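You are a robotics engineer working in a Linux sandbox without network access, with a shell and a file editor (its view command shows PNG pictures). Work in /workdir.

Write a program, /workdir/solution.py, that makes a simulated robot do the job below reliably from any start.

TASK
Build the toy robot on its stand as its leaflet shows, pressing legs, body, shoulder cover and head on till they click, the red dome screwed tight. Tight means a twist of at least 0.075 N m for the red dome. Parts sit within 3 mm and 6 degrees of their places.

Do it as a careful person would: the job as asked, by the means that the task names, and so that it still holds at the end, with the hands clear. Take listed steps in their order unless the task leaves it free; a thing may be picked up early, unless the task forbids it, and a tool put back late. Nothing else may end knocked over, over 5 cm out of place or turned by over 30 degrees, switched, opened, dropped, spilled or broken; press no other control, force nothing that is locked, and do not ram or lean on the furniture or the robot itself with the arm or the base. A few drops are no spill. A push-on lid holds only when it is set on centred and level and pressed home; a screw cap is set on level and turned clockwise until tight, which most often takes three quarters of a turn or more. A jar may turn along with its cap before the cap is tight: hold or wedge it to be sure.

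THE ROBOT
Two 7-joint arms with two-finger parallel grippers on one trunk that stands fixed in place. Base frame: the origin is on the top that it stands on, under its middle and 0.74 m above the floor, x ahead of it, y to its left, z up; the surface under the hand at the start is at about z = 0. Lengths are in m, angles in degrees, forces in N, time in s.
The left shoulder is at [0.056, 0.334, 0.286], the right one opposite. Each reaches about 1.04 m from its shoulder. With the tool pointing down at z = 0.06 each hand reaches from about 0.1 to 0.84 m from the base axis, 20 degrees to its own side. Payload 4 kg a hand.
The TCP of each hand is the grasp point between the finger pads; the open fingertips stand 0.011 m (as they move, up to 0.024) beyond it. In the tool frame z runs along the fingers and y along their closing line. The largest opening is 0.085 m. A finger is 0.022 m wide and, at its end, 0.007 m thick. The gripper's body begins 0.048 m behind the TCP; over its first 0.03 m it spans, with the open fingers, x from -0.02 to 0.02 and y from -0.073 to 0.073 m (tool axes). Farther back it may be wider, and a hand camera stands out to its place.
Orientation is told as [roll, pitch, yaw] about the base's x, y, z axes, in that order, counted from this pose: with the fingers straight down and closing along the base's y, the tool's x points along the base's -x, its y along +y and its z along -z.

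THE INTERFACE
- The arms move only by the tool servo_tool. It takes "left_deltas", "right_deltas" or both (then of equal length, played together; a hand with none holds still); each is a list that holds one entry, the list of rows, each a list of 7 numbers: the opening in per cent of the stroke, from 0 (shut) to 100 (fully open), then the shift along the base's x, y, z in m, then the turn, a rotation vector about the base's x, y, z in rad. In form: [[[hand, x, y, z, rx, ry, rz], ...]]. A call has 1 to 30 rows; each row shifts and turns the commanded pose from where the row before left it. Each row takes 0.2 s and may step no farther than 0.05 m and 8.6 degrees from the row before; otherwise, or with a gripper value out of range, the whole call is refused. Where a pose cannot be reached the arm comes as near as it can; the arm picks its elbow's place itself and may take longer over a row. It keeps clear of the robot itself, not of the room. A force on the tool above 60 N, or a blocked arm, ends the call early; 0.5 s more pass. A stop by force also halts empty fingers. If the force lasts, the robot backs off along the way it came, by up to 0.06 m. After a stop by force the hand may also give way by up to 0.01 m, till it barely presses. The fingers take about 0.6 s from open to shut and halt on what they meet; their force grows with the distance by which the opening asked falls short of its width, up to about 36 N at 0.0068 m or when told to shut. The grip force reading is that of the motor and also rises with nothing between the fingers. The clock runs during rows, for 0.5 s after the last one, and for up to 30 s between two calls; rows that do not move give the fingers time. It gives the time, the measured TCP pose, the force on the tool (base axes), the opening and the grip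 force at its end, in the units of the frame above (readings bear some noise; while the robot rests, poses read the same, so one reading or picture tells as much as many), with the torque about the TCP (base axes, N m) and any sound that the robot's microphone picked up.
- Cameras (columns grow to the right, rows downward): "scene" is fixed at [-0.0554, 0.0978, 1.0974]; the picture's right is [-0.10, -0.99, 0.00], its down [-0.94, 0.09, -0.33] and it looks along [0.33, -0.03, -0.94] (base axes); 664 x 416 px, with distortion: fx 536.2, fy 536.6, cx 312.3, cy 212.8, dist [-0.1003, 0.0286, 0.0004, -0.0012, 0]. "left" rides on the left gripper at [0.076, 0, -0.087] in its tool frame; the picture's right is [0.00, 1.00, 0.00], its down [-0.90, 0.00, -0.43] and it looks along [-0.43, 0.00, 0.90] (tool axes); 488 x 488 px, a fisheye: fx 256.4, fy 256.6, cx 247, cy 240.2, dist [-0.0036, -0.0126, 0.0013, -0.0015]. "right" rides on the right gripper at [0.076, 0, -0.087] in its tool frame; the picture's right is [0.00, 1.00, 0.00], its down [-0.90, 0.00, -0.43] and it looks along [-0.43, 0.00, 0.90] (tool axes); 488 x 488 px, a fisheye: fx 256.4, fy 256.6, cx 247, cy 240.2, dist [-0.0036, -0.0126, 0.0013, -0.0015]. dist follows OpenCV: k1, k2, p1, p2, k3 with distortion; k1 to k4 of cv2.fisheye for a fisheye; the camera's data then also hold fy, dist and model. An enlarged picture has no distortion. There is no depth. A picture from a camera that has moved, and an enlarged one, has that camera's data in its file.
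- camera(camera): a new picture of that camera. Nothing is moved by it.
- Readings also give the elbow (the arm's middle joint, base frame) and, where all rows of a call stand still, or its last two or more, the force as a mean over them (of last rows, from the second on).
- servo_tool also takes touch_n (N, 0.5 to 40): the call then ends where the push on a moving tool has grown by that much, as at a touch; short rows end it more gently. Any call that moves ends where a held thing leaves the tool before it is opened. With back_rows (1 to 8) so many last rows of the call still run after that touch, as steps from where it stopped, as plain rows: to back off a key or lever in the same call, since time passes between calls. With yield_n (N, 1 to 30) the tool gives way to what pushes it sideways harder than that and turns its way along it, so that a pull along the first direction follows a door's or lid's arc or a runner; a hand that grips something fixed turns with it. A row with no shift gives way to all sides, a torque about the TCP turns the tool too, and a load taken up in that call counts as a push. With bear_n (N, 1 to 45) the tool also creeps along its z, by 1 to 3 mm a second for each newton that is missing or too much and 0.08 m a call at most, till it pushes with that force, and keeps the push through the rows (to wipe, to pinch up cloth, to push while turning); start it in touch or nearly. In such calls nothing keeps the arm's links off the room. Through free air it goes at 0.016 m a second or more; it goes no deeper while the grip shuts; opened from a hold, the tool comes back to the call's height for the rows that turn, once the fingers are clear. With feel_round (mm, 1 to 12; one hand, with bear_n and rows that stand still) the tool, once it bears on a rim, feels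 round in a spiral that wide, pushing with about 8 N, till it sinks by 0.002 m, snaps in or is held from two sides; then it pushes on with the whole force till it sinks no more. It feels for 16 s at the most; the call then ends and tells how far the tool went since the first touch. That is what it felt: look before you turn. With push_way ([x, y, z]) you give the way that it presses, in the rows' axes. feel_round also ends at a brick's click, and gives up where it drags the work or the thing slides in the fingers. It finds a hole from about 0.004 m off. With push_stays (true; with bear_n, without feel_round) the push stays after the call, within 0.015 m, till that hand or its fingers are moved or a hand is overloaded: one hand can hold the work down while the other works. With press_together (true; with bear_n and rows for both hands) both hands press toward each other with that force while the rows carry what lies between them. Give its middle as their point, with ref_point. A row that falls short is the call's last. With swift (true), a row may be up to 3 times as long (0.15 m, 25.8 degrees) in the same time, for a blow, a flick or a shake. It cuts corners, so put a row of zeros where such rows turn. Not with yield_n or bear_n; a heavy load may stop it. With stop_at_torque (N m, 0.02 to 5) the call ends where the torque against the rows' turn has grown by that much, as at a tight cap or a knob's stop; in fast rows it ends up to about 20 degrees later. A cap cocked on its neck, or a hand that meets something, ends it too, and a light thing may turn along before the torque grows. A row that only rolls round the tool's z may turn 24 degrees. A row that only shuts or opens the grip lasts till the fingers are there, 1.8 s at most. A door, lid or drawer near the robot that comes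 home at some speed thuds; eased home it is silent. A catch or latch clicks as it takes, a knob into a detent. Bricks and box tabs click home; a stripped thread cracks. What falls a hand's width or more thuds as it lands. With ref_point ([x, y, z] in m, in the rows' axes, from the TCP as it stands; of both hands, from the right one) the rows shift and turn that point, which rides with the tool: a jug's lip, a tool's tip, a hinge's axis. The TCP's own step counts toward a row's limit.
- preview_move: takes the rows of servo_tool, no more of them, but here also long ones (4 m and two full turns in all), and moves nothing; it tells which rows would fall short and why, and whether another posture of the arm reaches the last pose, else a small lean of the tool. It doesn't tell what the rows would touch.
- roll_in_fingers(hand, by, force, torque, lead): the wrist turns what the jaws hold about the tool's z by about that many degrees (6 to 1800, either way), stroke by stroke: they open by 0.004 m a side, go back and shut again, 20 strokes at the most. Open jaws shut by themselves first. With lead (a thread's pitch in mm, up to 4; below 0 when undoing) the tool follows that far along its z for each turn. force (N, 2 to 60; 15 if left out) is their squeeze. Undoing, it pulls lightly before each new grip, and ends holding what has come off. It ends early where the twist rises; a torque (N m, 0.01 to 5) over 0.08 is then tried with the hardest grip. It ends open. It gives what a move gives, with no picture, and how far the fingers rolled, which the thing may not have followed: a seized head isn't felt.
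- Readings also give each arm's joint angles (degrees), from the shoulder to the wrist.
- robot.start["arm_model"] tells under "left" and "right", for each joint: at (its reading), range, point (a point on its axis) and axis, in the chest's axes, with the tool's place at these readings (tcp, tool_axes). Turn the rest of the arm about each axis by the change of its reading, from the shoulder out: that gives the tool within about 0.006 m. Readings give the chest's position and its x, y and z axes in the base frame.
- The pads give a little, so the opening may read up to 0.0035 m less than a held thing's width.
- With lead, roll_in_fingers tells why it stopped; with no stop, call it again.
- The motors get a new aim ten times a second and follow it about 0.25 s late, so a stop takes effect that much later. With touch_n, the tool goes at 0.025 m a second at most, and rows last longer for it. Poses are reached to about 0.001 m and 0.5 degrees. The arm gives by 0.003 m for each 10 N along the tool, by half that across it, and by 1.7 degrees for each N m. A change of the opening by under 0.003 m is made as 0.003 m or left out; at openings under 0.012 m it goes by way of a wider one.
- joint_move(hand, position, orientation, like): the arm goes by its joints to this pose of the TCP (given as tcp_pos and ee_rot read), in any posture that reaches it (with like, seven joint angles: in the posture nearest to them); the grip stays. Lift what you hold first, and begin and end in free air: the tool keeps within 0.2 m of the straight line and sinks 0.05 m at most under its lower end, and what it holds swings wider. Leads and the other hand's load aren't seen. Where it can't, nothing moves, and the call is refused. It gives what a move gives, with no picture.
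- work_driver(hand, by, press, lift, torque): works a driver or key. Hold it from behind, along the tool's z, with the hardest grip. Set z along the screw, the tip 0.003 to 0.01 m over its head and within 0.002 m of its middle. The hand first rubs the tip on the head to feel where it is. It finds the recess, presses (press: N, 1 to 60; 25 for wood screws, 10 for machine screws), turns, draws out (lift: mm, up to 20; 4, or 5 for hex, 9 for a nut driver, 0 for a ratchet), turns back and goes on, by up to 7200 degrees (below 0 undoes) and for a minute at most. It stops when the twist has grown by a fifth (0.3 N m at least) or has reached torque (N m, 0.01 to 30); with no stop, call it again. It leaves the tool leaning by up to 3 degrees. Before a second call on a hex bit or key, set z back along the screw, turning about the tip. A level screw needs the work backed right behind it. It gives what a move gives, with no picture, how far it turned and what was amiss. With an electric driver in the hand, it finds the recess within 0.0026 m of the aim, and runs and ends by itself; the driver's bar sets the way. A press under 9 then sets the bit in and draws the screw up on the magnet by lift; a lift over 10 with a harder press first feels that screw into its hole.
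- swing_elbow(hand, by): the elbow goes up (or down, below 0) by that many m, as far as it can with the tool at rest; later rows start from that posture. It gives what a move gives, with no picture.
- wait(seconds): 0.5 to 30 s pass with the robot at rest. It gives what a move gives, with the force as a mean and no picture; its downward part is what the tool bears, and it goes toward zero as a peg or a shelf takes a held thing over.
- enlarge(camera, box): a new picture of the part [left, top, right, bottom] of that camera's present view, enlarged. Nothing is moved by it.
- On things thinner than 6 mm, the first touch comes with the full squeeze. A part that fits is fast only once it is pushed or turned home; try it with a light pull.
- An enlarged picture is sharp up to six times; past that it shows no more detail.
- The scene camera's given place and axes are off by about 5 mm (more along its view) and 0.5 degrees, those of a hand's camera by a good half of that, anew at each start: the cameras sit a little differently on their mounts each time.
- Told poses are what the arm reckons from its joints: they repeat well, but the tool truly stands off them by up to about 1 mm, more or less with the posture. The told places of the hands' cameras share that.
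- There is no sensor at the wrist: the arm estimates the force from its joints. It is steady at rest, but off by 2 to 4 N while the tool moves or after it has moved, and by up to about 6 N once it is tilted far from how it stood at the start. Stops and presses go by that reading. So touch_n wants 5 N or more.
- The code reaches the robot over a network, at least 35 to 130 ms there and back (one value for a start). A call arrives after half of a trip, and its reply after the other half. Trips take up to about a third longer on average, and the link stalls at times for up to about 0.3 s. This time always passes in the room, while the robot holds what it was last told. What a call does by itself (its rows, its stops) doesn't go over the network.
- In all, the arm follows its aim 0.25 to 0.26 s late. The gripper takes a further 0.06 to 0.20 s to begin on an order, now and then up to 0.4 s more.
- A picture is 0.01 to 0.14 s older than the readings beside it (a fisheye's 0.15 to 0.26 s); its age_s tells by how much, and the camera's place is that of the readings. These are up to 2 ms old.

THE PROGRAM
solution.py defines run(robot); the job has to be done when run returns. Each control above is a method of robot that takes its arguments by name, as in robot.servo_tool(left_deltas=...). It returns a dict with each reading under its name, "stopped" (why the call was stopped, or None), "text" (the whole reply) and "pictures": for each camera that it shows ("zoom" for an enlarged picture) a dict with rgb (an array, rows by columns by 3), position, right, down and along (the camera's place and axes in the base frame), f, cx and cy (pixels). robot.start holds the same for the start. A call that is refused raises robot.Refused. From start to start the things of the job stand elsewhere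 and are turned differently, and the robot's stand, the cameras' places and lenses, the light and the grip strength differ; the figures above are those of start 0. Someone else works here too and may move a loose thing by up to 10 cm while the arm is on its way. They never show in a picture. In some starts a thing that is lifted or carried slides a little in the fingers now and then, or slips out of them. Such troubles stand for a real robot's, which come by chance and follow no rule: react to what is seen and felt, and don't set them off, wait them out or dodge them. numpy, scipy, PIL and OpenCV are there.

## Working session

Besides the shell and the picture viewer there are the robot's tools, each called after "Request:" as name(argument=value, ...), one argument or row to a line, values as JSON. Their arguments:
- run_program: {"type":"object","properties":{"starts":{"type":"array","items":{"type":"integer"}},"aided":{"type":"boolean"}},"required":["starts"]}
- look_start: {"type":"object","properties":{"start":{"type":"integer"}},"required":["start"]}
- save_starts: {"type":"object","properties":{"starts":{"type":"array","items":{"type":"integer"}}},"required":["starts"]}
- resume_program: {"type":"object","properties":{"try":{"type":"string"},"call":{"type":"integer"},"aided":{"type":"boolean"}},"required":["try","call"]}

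Start 0 reads:
t: 0.0
left_tcp_pos: [0.4335, 0.3282, 0.245]
left_ee_rot: [0.0, -0.1, 0.0]
left_contact_force: [0.0, 0.0, 0.0]
left_wrist_torque: [0.0, 0.0, 0.0]
left_width: 0.0851
left_finger_force: 0.1
left_joint angles: [-48.2, 27.0, -68.8, 102.7, 26.9, 69.1, 151.4]
left_elbow: [0.1771, 0.4751, 0.6632]
right_tcp_pos: [0.3741, -0.0396, 0.2857]
right_ee_rot: [0.0, 0.0, 0.0]
right_contact_force: [0.0, 0.0, 0.0]
right_wrist_torque: [0.0, 0.0, 0.0]
right_width: 0.0851
right_finger_force: 0.0
right_joint angles: [36.1, 18.0, -8.9, 89.1, 2.9, 73.1, 134.6]
right_elbow: [0.1679, -0.2581, 0.6859]
chest position: [0.0, -0.0, 0.2859]
chest axes: [[1.0, 0.0, 0.0], [0.0, 1.0, 0.0], [0.0, 0.0, 1.0]]
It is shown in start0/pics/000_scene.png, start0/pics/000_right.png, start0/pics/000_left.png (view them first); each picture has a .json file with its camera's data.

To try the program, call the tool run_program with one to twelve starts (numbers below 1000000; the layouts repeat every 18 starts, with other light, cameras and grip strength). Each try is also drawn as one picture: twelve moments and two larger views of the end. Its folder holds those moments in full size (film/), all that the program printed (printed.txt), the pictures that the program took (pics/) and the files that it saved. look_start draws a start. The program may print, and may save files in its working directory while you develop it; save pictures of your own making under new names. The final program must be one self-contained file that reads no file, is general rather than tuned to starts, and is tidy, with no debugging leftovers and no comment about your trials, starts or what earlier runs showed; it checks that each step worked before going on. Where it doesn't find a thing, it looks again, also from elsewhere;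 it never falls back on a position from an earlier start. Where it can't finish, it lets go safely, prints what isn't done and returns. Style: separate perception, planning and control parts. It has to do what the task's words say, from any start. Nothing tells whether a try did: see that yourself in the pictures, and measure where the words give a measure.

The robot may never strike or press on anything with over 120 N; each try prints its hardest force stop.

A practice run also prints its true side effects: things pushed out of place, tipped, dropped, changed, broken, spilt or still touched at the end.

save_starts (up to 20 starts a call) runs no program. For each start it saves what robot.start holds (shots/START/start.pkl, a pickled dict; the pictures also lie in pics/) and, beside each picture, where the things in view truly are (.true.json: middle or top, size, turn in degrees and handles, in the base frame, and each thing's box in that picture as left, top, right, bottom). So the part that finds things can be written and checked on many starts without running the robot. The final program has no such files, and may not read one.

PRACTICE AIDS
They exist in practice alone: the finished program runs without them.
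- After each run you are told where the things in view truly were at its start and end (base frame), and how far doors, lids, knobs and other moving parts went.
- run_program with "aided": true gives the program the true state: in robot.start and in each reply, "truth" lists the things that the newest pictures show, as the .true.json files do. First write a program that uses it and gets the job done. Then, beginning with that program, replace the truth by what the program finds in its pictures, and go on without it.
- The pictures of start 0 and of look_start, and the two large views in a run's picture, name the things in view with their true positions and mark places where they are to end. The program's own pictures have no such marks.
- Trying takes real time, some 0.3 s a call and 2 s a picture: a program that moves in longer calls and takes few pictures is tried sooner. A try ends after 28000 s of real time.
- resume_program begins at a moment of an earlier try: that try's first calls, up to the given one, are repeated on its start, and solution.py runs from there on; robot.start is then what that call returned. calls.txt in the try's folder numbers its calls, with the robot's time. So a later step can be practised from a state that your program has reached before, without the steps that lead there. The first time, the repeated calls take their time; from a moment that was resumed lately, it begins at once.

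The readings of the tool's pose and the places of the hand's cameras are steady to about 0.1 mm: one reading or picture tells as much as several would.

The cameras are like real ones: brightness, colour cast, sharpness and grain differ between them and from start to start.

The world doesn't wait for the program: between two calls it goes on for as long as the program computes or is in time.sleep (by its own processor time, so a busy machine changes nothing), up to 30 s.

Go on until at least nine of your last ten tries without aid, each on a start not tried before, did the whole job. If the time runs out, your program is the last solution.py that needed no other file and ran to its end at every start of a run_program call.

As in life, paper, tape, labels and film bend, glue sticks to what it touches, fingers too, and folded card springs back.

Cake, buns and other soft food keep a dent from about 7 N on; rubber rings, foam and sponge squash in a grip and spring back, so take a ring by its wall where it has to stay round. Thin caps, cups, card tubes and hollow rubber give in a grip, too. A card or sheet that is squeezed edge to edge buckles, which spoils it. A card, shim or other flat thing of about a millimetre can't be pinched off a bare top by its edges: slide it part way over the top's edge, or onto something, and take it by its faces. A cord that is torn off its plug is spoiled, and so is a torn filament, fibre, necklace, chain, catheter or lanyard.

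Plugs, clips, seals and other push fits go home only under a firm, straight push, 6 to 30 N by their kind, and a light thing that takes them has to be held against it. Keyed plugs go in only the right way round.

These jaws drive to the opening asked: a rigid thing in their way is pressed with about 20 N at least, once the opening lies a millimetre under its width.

```bash
cd /workdir; ls -laR . | head -50; cat start0/pics/*.json; nproc; free -g; python3 -V; pip list 2>/dev/null
```

```text
.:
total 16
drwxr-xr-x  4 agent agent 4096 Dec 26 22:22 .
drwxr-xr-x 22 root  root  4096 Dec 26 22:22 ..
drwxr-xr-x  2 agent agent 4096 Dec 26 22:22 pics
drwxr-xr-x  3 agent agent 4096 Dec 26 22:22 start0

./pics:
total 8
drwxr-xr-x 2 agent agent 4096 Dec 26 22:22 .
drwxr-xr-x 4 agent agent 4096 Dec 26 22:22 ..

./start0:
total 12
drwxr-xr-x 3 agent agent 4096 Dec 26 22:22 .
drwxr-xr-x 4 agent agent 4096 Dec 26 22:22 ..
drwxr-xr-x 2 agent agent 4096 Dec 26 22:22 pics

./start0/pics:
total 1128
drwxr-xr-x 2 agent agent   4096 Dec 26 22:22 .
drwxr-xr-x 3 agent agent   4096 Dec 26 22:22 ..
-rw-r--r-- 1 agent agent    273 Jan  1  1970 000_left.json
-rw-r--r-- 1 agent agent 348203 Jan  1  1970 000_left.png
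-rw-r--r-- 1 agent agent    273 Jan  1  1970 000_right.json
-rw-r--r-- 1 agent agent 361841 Jan  1  1970 000_right.png
-rw-r--r-- 1 agent agent    278 Jan  1  1970 000_scene.json
-rw-r--r-- 1 agent agent 415236 Jan  1  1970 000_scene.png
{"position": [0.3574, 0.3287, 0.3314], "right": [-0.0017, 1.0, 0.0003], "down": [0.9026, 0.0013, 0.4304], "along": [0.4304, 0.0009, -0.9026], "f": 256.4, "cx": 247.0, "cy": 240.2, "fy": 256.6, "dist": [-0.0036, -0.0126, 0.0013, -0.0015], "model": "fisheye", "age_s": 0.185}{"position": [0.2982, -0.0398, 0.3721], "right": [-0.0007, 1.0, 0.0004], "down": [0.9033, 0.0005, 0.4291], "along": [0.4291, 0.0007, -0.9033], "f": 256.4, "cx": 247.0, "cy": 240.2, "fy": 256.6, "dist": [-0.0036, -0.0126, 0.0013, -0.0015], "model": "fisheye", "age_s": 0.18}{"position": [-0.0554, 0.0978, 1.0974], "right": [-0.1002, -0.995, 0.0], "down": [-0.9388, 0.0945, -0.3311], "along": [0.3295, -0.0332, -0.9436], "f": 536.2, "cx": 312.3, "cy": 212.8, "fy": 536.6, "dist": [-0.1003, 0.0286, 0.0004, -0.0012, 0], "model": "radial", "age_s": 0.093}2
               total        used        free      shared  buff/cache   available
Mem:               3           0           3           0           0           3
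Swap:              0           0           0
Python 3.13.15
```

View /workdir/start0/pics/000_scene.png

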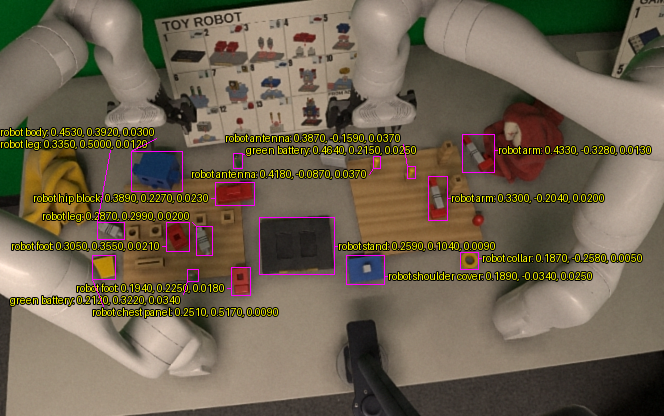

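View /workdir/start0/pics/000_right.png

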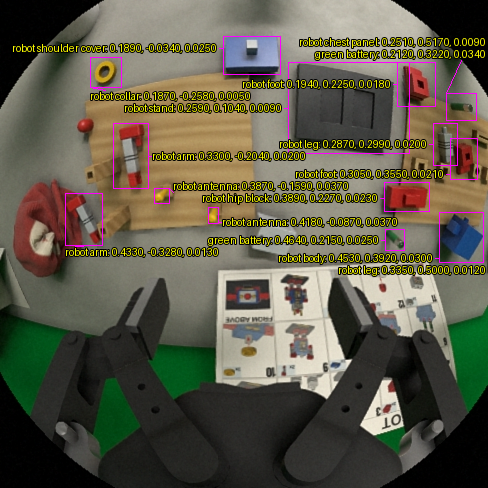

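View /workdir/start0/pics/000_left.png

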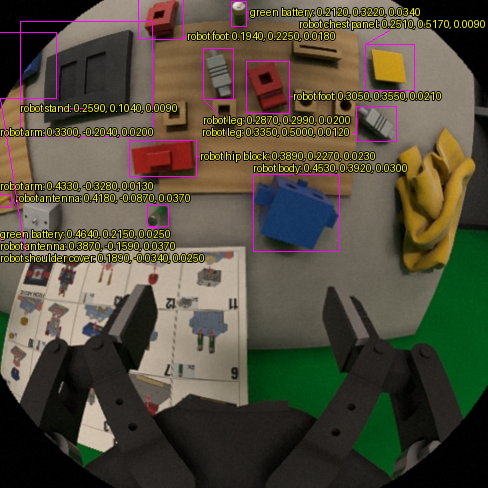

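Request:
save_starts(
  starts=[0,1,2,3,4,5,6,7,8,9,10,11,12,13,14,15,16,17],
)

```text
shots/0: start.pkl, pics/000_scene.true.json, pics/000_right.true.json, pics/000_left.true.json
shots/1: start.pkl, pics/000_scene.true.json, pics/000_right.true.json, pics/000_left.true.json
shots/2: start.pkl, pics/000_scene.true.json, pics/000_right.true.json, pics/000_left.true.json
shots/3: start.pkl, pics/000_scene.true.json, pics/000_right.true.json, pics/000_left.true.json
shots/4: start.pkl, pics/000_scene.true.json, pics/000_right.true.json, pics/000_left.true.json
shots/5: start.pkl, pics/000_scene.true.json, pics/000_right.true.json, pics/000_left.true.json
shots/6: start.pkl, pics/000_scene.true.json, pics/000_right.true.json, pics/000_left.true.json
shots/7: start.pkl, pics/000_scene.true.json, pics/000_right.true.json, pics/000_left.true.json
shots/8: start.pkl, pics/000_scene.true.json, pics/000_right.true.json, pics/000_left.true.json
shots/9: start.pkl, pics/000_scene.true.json, pics/000_right.true.json, pics/000_left.true.json
shots/10: start.pkl, pics/000_scene.true.json, pics/000_right.true.json, pics/000_left.true.json
shots/11: start.pkl, pics/000_scene.true.json, pics/000_right.true.json, pics/000_left.true.json
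shots/12: start.pkl, pics/000_scene.true.json, pics/000_right.true.json, pics/000_left.true.json
shots/13: start.pkl, pics/000_scene.true.json, pics/000_right.true.json, pics/000_left.true.json
shots/14: start.pkl, pics/000_scene.true.json, pics/000_right.true.json, pics/000_left.true.json
shots/15: start.pkl, pics/000_scene.true.json, pics/000_right.true.json, pics/000_left.true.json
shots/16: start.pkl, pics/000_scene.true.json, pics/000_right.true.json, pics/000_left.true.json
shots/17: start.pkl, pics/000_scene.true.json, pics/000_right.true.json, pics/000_left.true.json
```

```bash
cd /workdir; ls -R shots | head -40; cat shots/0/pics/*scene*.true.json; python3 -c "
import numpy, scipy, cv2, PIL; print(numpy.__version__, scipy.__version__, cv2.__version__, PIL.__version__)
import importlib
for m in ['torch','sklearn','numba','matplotlib','skimage','mujoco']:
    try: importlib.import_module(m); print(m,'ok')
    except Exception as e: print(m,'no')
"; which gcc g++ cc
```

```text
shots:
0
1
10
11
12
13
14
15
16
17
2
3
4
5
6
7
8
9

shots/0:
pics
start.pkl

shots/0/pics:
000_left.json
000_left.png
000_left.true.json
000_right.json
000_right.png
000_right.true.json
000_scene.json
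000_scene.png
000_scene.true.json

shots/1:
pics
start.pkl

shots/1/pics:
{"time_s": 0.0, "things": [{"name": "robot stand", "centre": [0.259, 0.104, 0.009], "size": [0.15, 0.11, 0.018], "yaw": -91.0, "tilt": 0, "foot_top_z": [0.0, 0.018], "box": [259, 217, 334, 274]}, {"name": "robot foot", "centre": [0.194, 0.225, 0.018], "size": [0.032, 0.056, 0.024], "yaw": -91.0, "tilt": 13, "foot_top_z": [0.0, 0.036], "box": [231, 267, 250, 295]}, {"name": "robot foot", "centre": [0.305, 0.355, 0.021], "size": [0.032, 0.056, 0.024], "yaw": 111.0, "tilt": 0, "foot_top_z": [0.009, 0.033], "box": [166, 222, 189, 251]}, {"name": "robot hip block", "centre": [0.389, 0.227, 0.023], "size": [0.078, 0.034, 0.028], "yaw": -87.0, "tilt": 0, "foot_top_z": [0.009, 0.037], "box": [215, 182, 254, 205]}, {"name": "green battery", "centre": [0.464, 0.215, 0.025], "size": [0.014, 0.014, 0.05], "yaw": -154.0, "tilt": 0, "foot_top_z": [0.0, 0.05], "box": [233, 153, 242, 168]}, {"name": "green battery", "centre": [0.212, 0.322, 0.034], "size": [0.014, 0.014, 0.05], "yaw": 119.0, "tilt": 0, "foot_top_z": [0.009, 0.059], "box": [187, 269, 198, 281]}, {"name": "robot chest panel", "centre": [0.251, 0.517, 0.009], "size": [0.044, 0.018, 0.05], "yaw": -172.0, "tilt": 90, "foot_top_z": [0.0, 0.018], "box": [92, 255, 115, 279]}, {"name": "robot arm", "centre": [0.33, -0.204, 0.02], "size": [0.034, 0.024, 0.09], "yaw": -85.0, "tilt": 92, "foot_top_z": [0.007, 0.034], "box": [428, 176, 447, 220]}, {"name": "robot arm", "centre": [0.433, -0.328, 0.013], "size": [0.034, 0.024, 0.09], "yaw": 111.0, "tilt": 91, "foot_top_z": [-0.002, 0.028], "box": [462, 134, 494, 172]}, {"name": "robot collar", "centre": [0.187, -0.258, 0.005], "size": [0.036, 0.036, 0.01], "yaw": -131.0, "tilt": 0, "foot_top_z": [0.0, 0.01], "box":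 [460, 252, 478, 269]}, {"name": "robot antenna", "centre": [0.418, -0.087, 0.037], "size": [0.012, 0.012, 0.052], "yaw": -87.0, "tilt": 0, "foot_top_z": [0.011, 0.063], "box": [373, 156, 380, 168]}, {"name": "robot antenna", "centre": [0.387, -0.159, 0.037], "size": [0.012, 0.012, 0.052], "yaw": -87.0, "tilt": 0, "foot_top_z": [0.011, 0.063], "box": [407, 166, 415, 178]}, {"name": "robot leg", "centre": [0.287, 0.299, 0.02], "size": [0.021, 0.021, 0.062], "yaw": 11.0, "tilt": 90, "foot_top_z": [0.009, 0.03], "box": [196, 226, 212, 255]}, {"name": "robot leg", "centre": [0.335, 0.5, 0.012], "size": [0.021, 0.021, 0.062], "yaw": 62.0, "tilt": 86, "foot_top_z": [-0.001, 0.025], "box": [97, 222, 124, 239]}, {"name": "robot body", "centre": [0.453, 0.392, 0.03], "size": [0.106, 0.056, 0.07], "yaw": -108.0, "tilt": 86, "foot_top_z": [-0.001, 0.061], "box": [131, 151, 182, 191]}, {"name": "robot shoulder cover", "centre": [0.189, -0.034, 0.025], "size": [0.07, 0.05, 0.042], "yaw": -88.0, "tilt": 11, "foot_top_z": [0.0, 0.051], "box": [346, 255, 384, 284]}]}2.3.5 1.16.1 4.12.0 12.3.0
torch no
sklearn no
numba no
matplotlib no
skimage no
mujoco okwhich: no gcc in (/usr/local/sbin:/usr/local/bin:/usr/sbin:/usr/bin:/sbin:/bin)
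which: no g++ in (/usr/local/sbin:/usr/local/bin:/usr/sbin:/usr/bin:/sbin:/bin)
which: no cc in (/usr/local/sbin:/usr/local/bin:/usr/sbin:/usr/bin:/sbin:/bin)
```

```bash
cd /workdir; python3 -c "
import pickle
d=pickle.load(open('shots/0/start.pkl','rb'))
for k,v in d.items():
    if k=='pictures':
        for c,p in v.items(): print(c,{a:(b if a!='rgb' else b.shape) for a,b in p.items()})
    else: print(k,repr(v)[:3000])
"
python3 -c "
from PIL import Image
for g in range(3):
    W=Image.new('RGB',(664*2,416*3))
    for i in range(6):
        W.paste(Image.open(f'/workdir/shots/{g*6+i}/pics/000_scene.png'),((i%2)*664,(i//2)*416))
    W.save(f'/workdir/pics/m{g}.png')
"
```

```text
stopped None
text 't: 0.0\nleft_tcp_pos: [0.4335, 0.3282, 0.245]\nleft_ee_rot: [0.0, -0.1, 0.0]\nleft_contact_force: [0.0, 0.0, 0.0]\nleft_wrist_torque: [0.0, 0.0, 0.0]\nleft_width: 0.0851\nleft_finger_force: 0.1\nleft_joint angles: [-48.2, 27.0, -68.8, 102.7, 26.9, 69.1, 151.4]\nleft_elbow: [0.1771, 0.4751, 0.6632]\nright_tcp_pos: [0.3741, -0.0396, 0.2857]\nright_ee_rot: [0.0, 0.0, 0.0]\nright_contact_force: [0.0, 0.0, 0.0]\nright_wrist_torque: [0.0, 0.0, 0.0]\nright_width: 0.0851\nright_finger_force: 0.0\nright_joint angles: [36.1, 18.0, -8.9, 89.1, 2.9, 73.1, 134.6]\nright_elbow: [0.1679, -0.2581, 0.6859]\nchest position: [0.0, -0.0, 0.2859]\nchest axes: [[1.0, 0.0, 0.0], [0.0, 1.0, 0.0], [0.0, 0.0, 1.0]]'
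t 0.0
left_tcp_pos [0.4335, 0.3282, 0.245]
left_ee_rot [0.0, -0.1, 0.0]
left_contact_force [0.0, 0.0, 0.0]
left_wrist_torque [0.0, 0.0, 0.0]
left_width 0.0851
left_finger_force 0.1
left_joint angles [-48.2, 27.0, -68.8, 102.7, 26.9, 69.1, 151.4]
left_elbow [0.1771, 0.4751, 0.6632]
right_tcp_pos [0.3741, -0.0396, 0.2857]
right_ee_rot [0.0, 0.0, 0.0]
right_contact_force [0.0, 0.0, 0.0]
right_wrist_torque [0.0, 0.0, 0.0]
right_width 0.0851
right_finger_force 0.0
right_joint angles [36.1, 18.0, -8.9, 89.1, 2.9, 73.1, 134.6]
right_elbow [0.1679, -0.2581, 0.6859]
chest position [0.0, -0.0, 0.2859]
chest axes [[1.0, 0.0, 0.0], [0.0, 1.0, 0.0], [0.0, 0.0, 1.0]]
scene {'position': array([-0.0554,  0.0978,  1.0974]), 'right': array([-0.1002, -0.995 ,  0.    ]), 'down': array([-0.9388,  0.0945, -0.3311]), 'along': array([ 0.3295, -0.0332, -0.9436]), 'f': 536.2, 'cx': 312.3, 'cy': 212.8, 'fy': 536.6, 'dist': array([-0.1003,  0.0286,  0.0004, -0.0012,  0.    ]), 'model': 'radial', 'age_s': 0.093, 'rgb': (416, 664, 3)}
right {'position': array([ 0.2982, -0.0398,  0.3721]), 'right': array([-7.e-04,  1.e+00,  4.e-04]), 'down': array([9.033e-01, 5.000e-04, 4.291e-01]), 'along': array([ 4.291e-01,  7.000e-04, -9.033e-01]), 'f': 256.4, 'cx': 247.0, 'cy': 240.2, 'fy': 256.6, 'dist': array([-0.0036, -0.0126,  0.0013, -0.0015]), 'model': 'fisheye', 'age_s': 0.18, 'rgb': (488, 488, 3)}
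left {'position': array([0.3574, 0.3287, 0.3314]), 'right': array([-1.7e-03,  1.0e+00,  3.0e-04]), 'down': array([0.9026, 0.0013, 0.4304]), 'along': array([ 4.304e-01,  9.000e-04, -9.026e-01]), 'f': 256.4, 'cx': 247.0, 'cy': 240.2, 'fy': 256.6, 'dist': array([-0.0036, -0.0126,  0.0013, -0.0015]), 'model': 'fisheye', 'age_s': 0.185, 'rgb': (488, 488, 3)}
arm_model {'left': {'at': [-48.18, 27.0, -68.83, 102.66, 26.94, 69.11, 151.41], 'range': [[-175.0, 175.0], [-126.0, 126.0], [-175.0, 175.0], [2.0, 145.0], [-175.0, 175.0], [-117.0, 117.0], [-175.0, 175.0]], 'point': [[0.06, 0.33, -0.1283], [0.056, 0.3336, 0.0], [0.1149, 0.409, 0.1875], [0.1768, 0.4747, 0.3776], [0.3461, 0.3761, 0.3063], [0.433, 0.3286, 0.2687], [0.4332, 0.3284, 0.1012]], 'axis': [[0.0, 0.0, -1.0], [-0.7452, 0.6668, 0.0], [0.3027, 0.3383, 0.891], [0.2849, 0.86, -0.4233], [0.8211, -0.4468, -0.3552], [0.4781, 0.8783, 0.0003], [0.0014, -0.0005, -1.0]], 'slides': [False, False, False, False, False, False, False], 'tcp': [0.4334, 0.3283, -0.0408], 'tool_axes': [[-1.0, -0.0006, -0.0014], [-0.0006, 1.0, -0.0005], [0.0014, -0.0005, -1.0]]}, 'right': {'at': [36.05, 18.0, -8.9, 89.11, 2.86, 73.13, 134.62], 'range': [[-175.0, 175.0], [-126.0, 126.0], [-175.0, 175.0], [2.0, 145.0], [-175.0, 175.0], [-117.0, 117.0], [-175.0, 175.0]], 'point': [[0.06, -0.33, -0.1283], [0.0632, -0.3343, 0.0], [0.1195, -0.3012, 0.2001], [0.1676, -0.2584, 0.4005], [0.3032, -0.112, 0.3403], [0.3743, -0.0397, 0.3095], [0.3742, -0.0396, 0.142]], 'axis': [[0.0, 0.0, 1.0], [-0.5886, 0.8085, 0.0], [-0.2499, -0.1819, -0.951], [-0.7005, 0.7121, 0.0478], [-0.6723, -0.6809, 0.2905], [-0.7116, 0.7026, 0.0001], [0.0003, 0.0002, 1.0]], 'slides': [False, False, False, False, False, False, False], 'tcp': [0.3741, -0.0397, 0.0], 'tool_axes': [[-1.0, 0.0004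, 0.0003], [0.0004, 1.0, -0.0002], [-0.0003, -0.0002, -1.0]]}}
```

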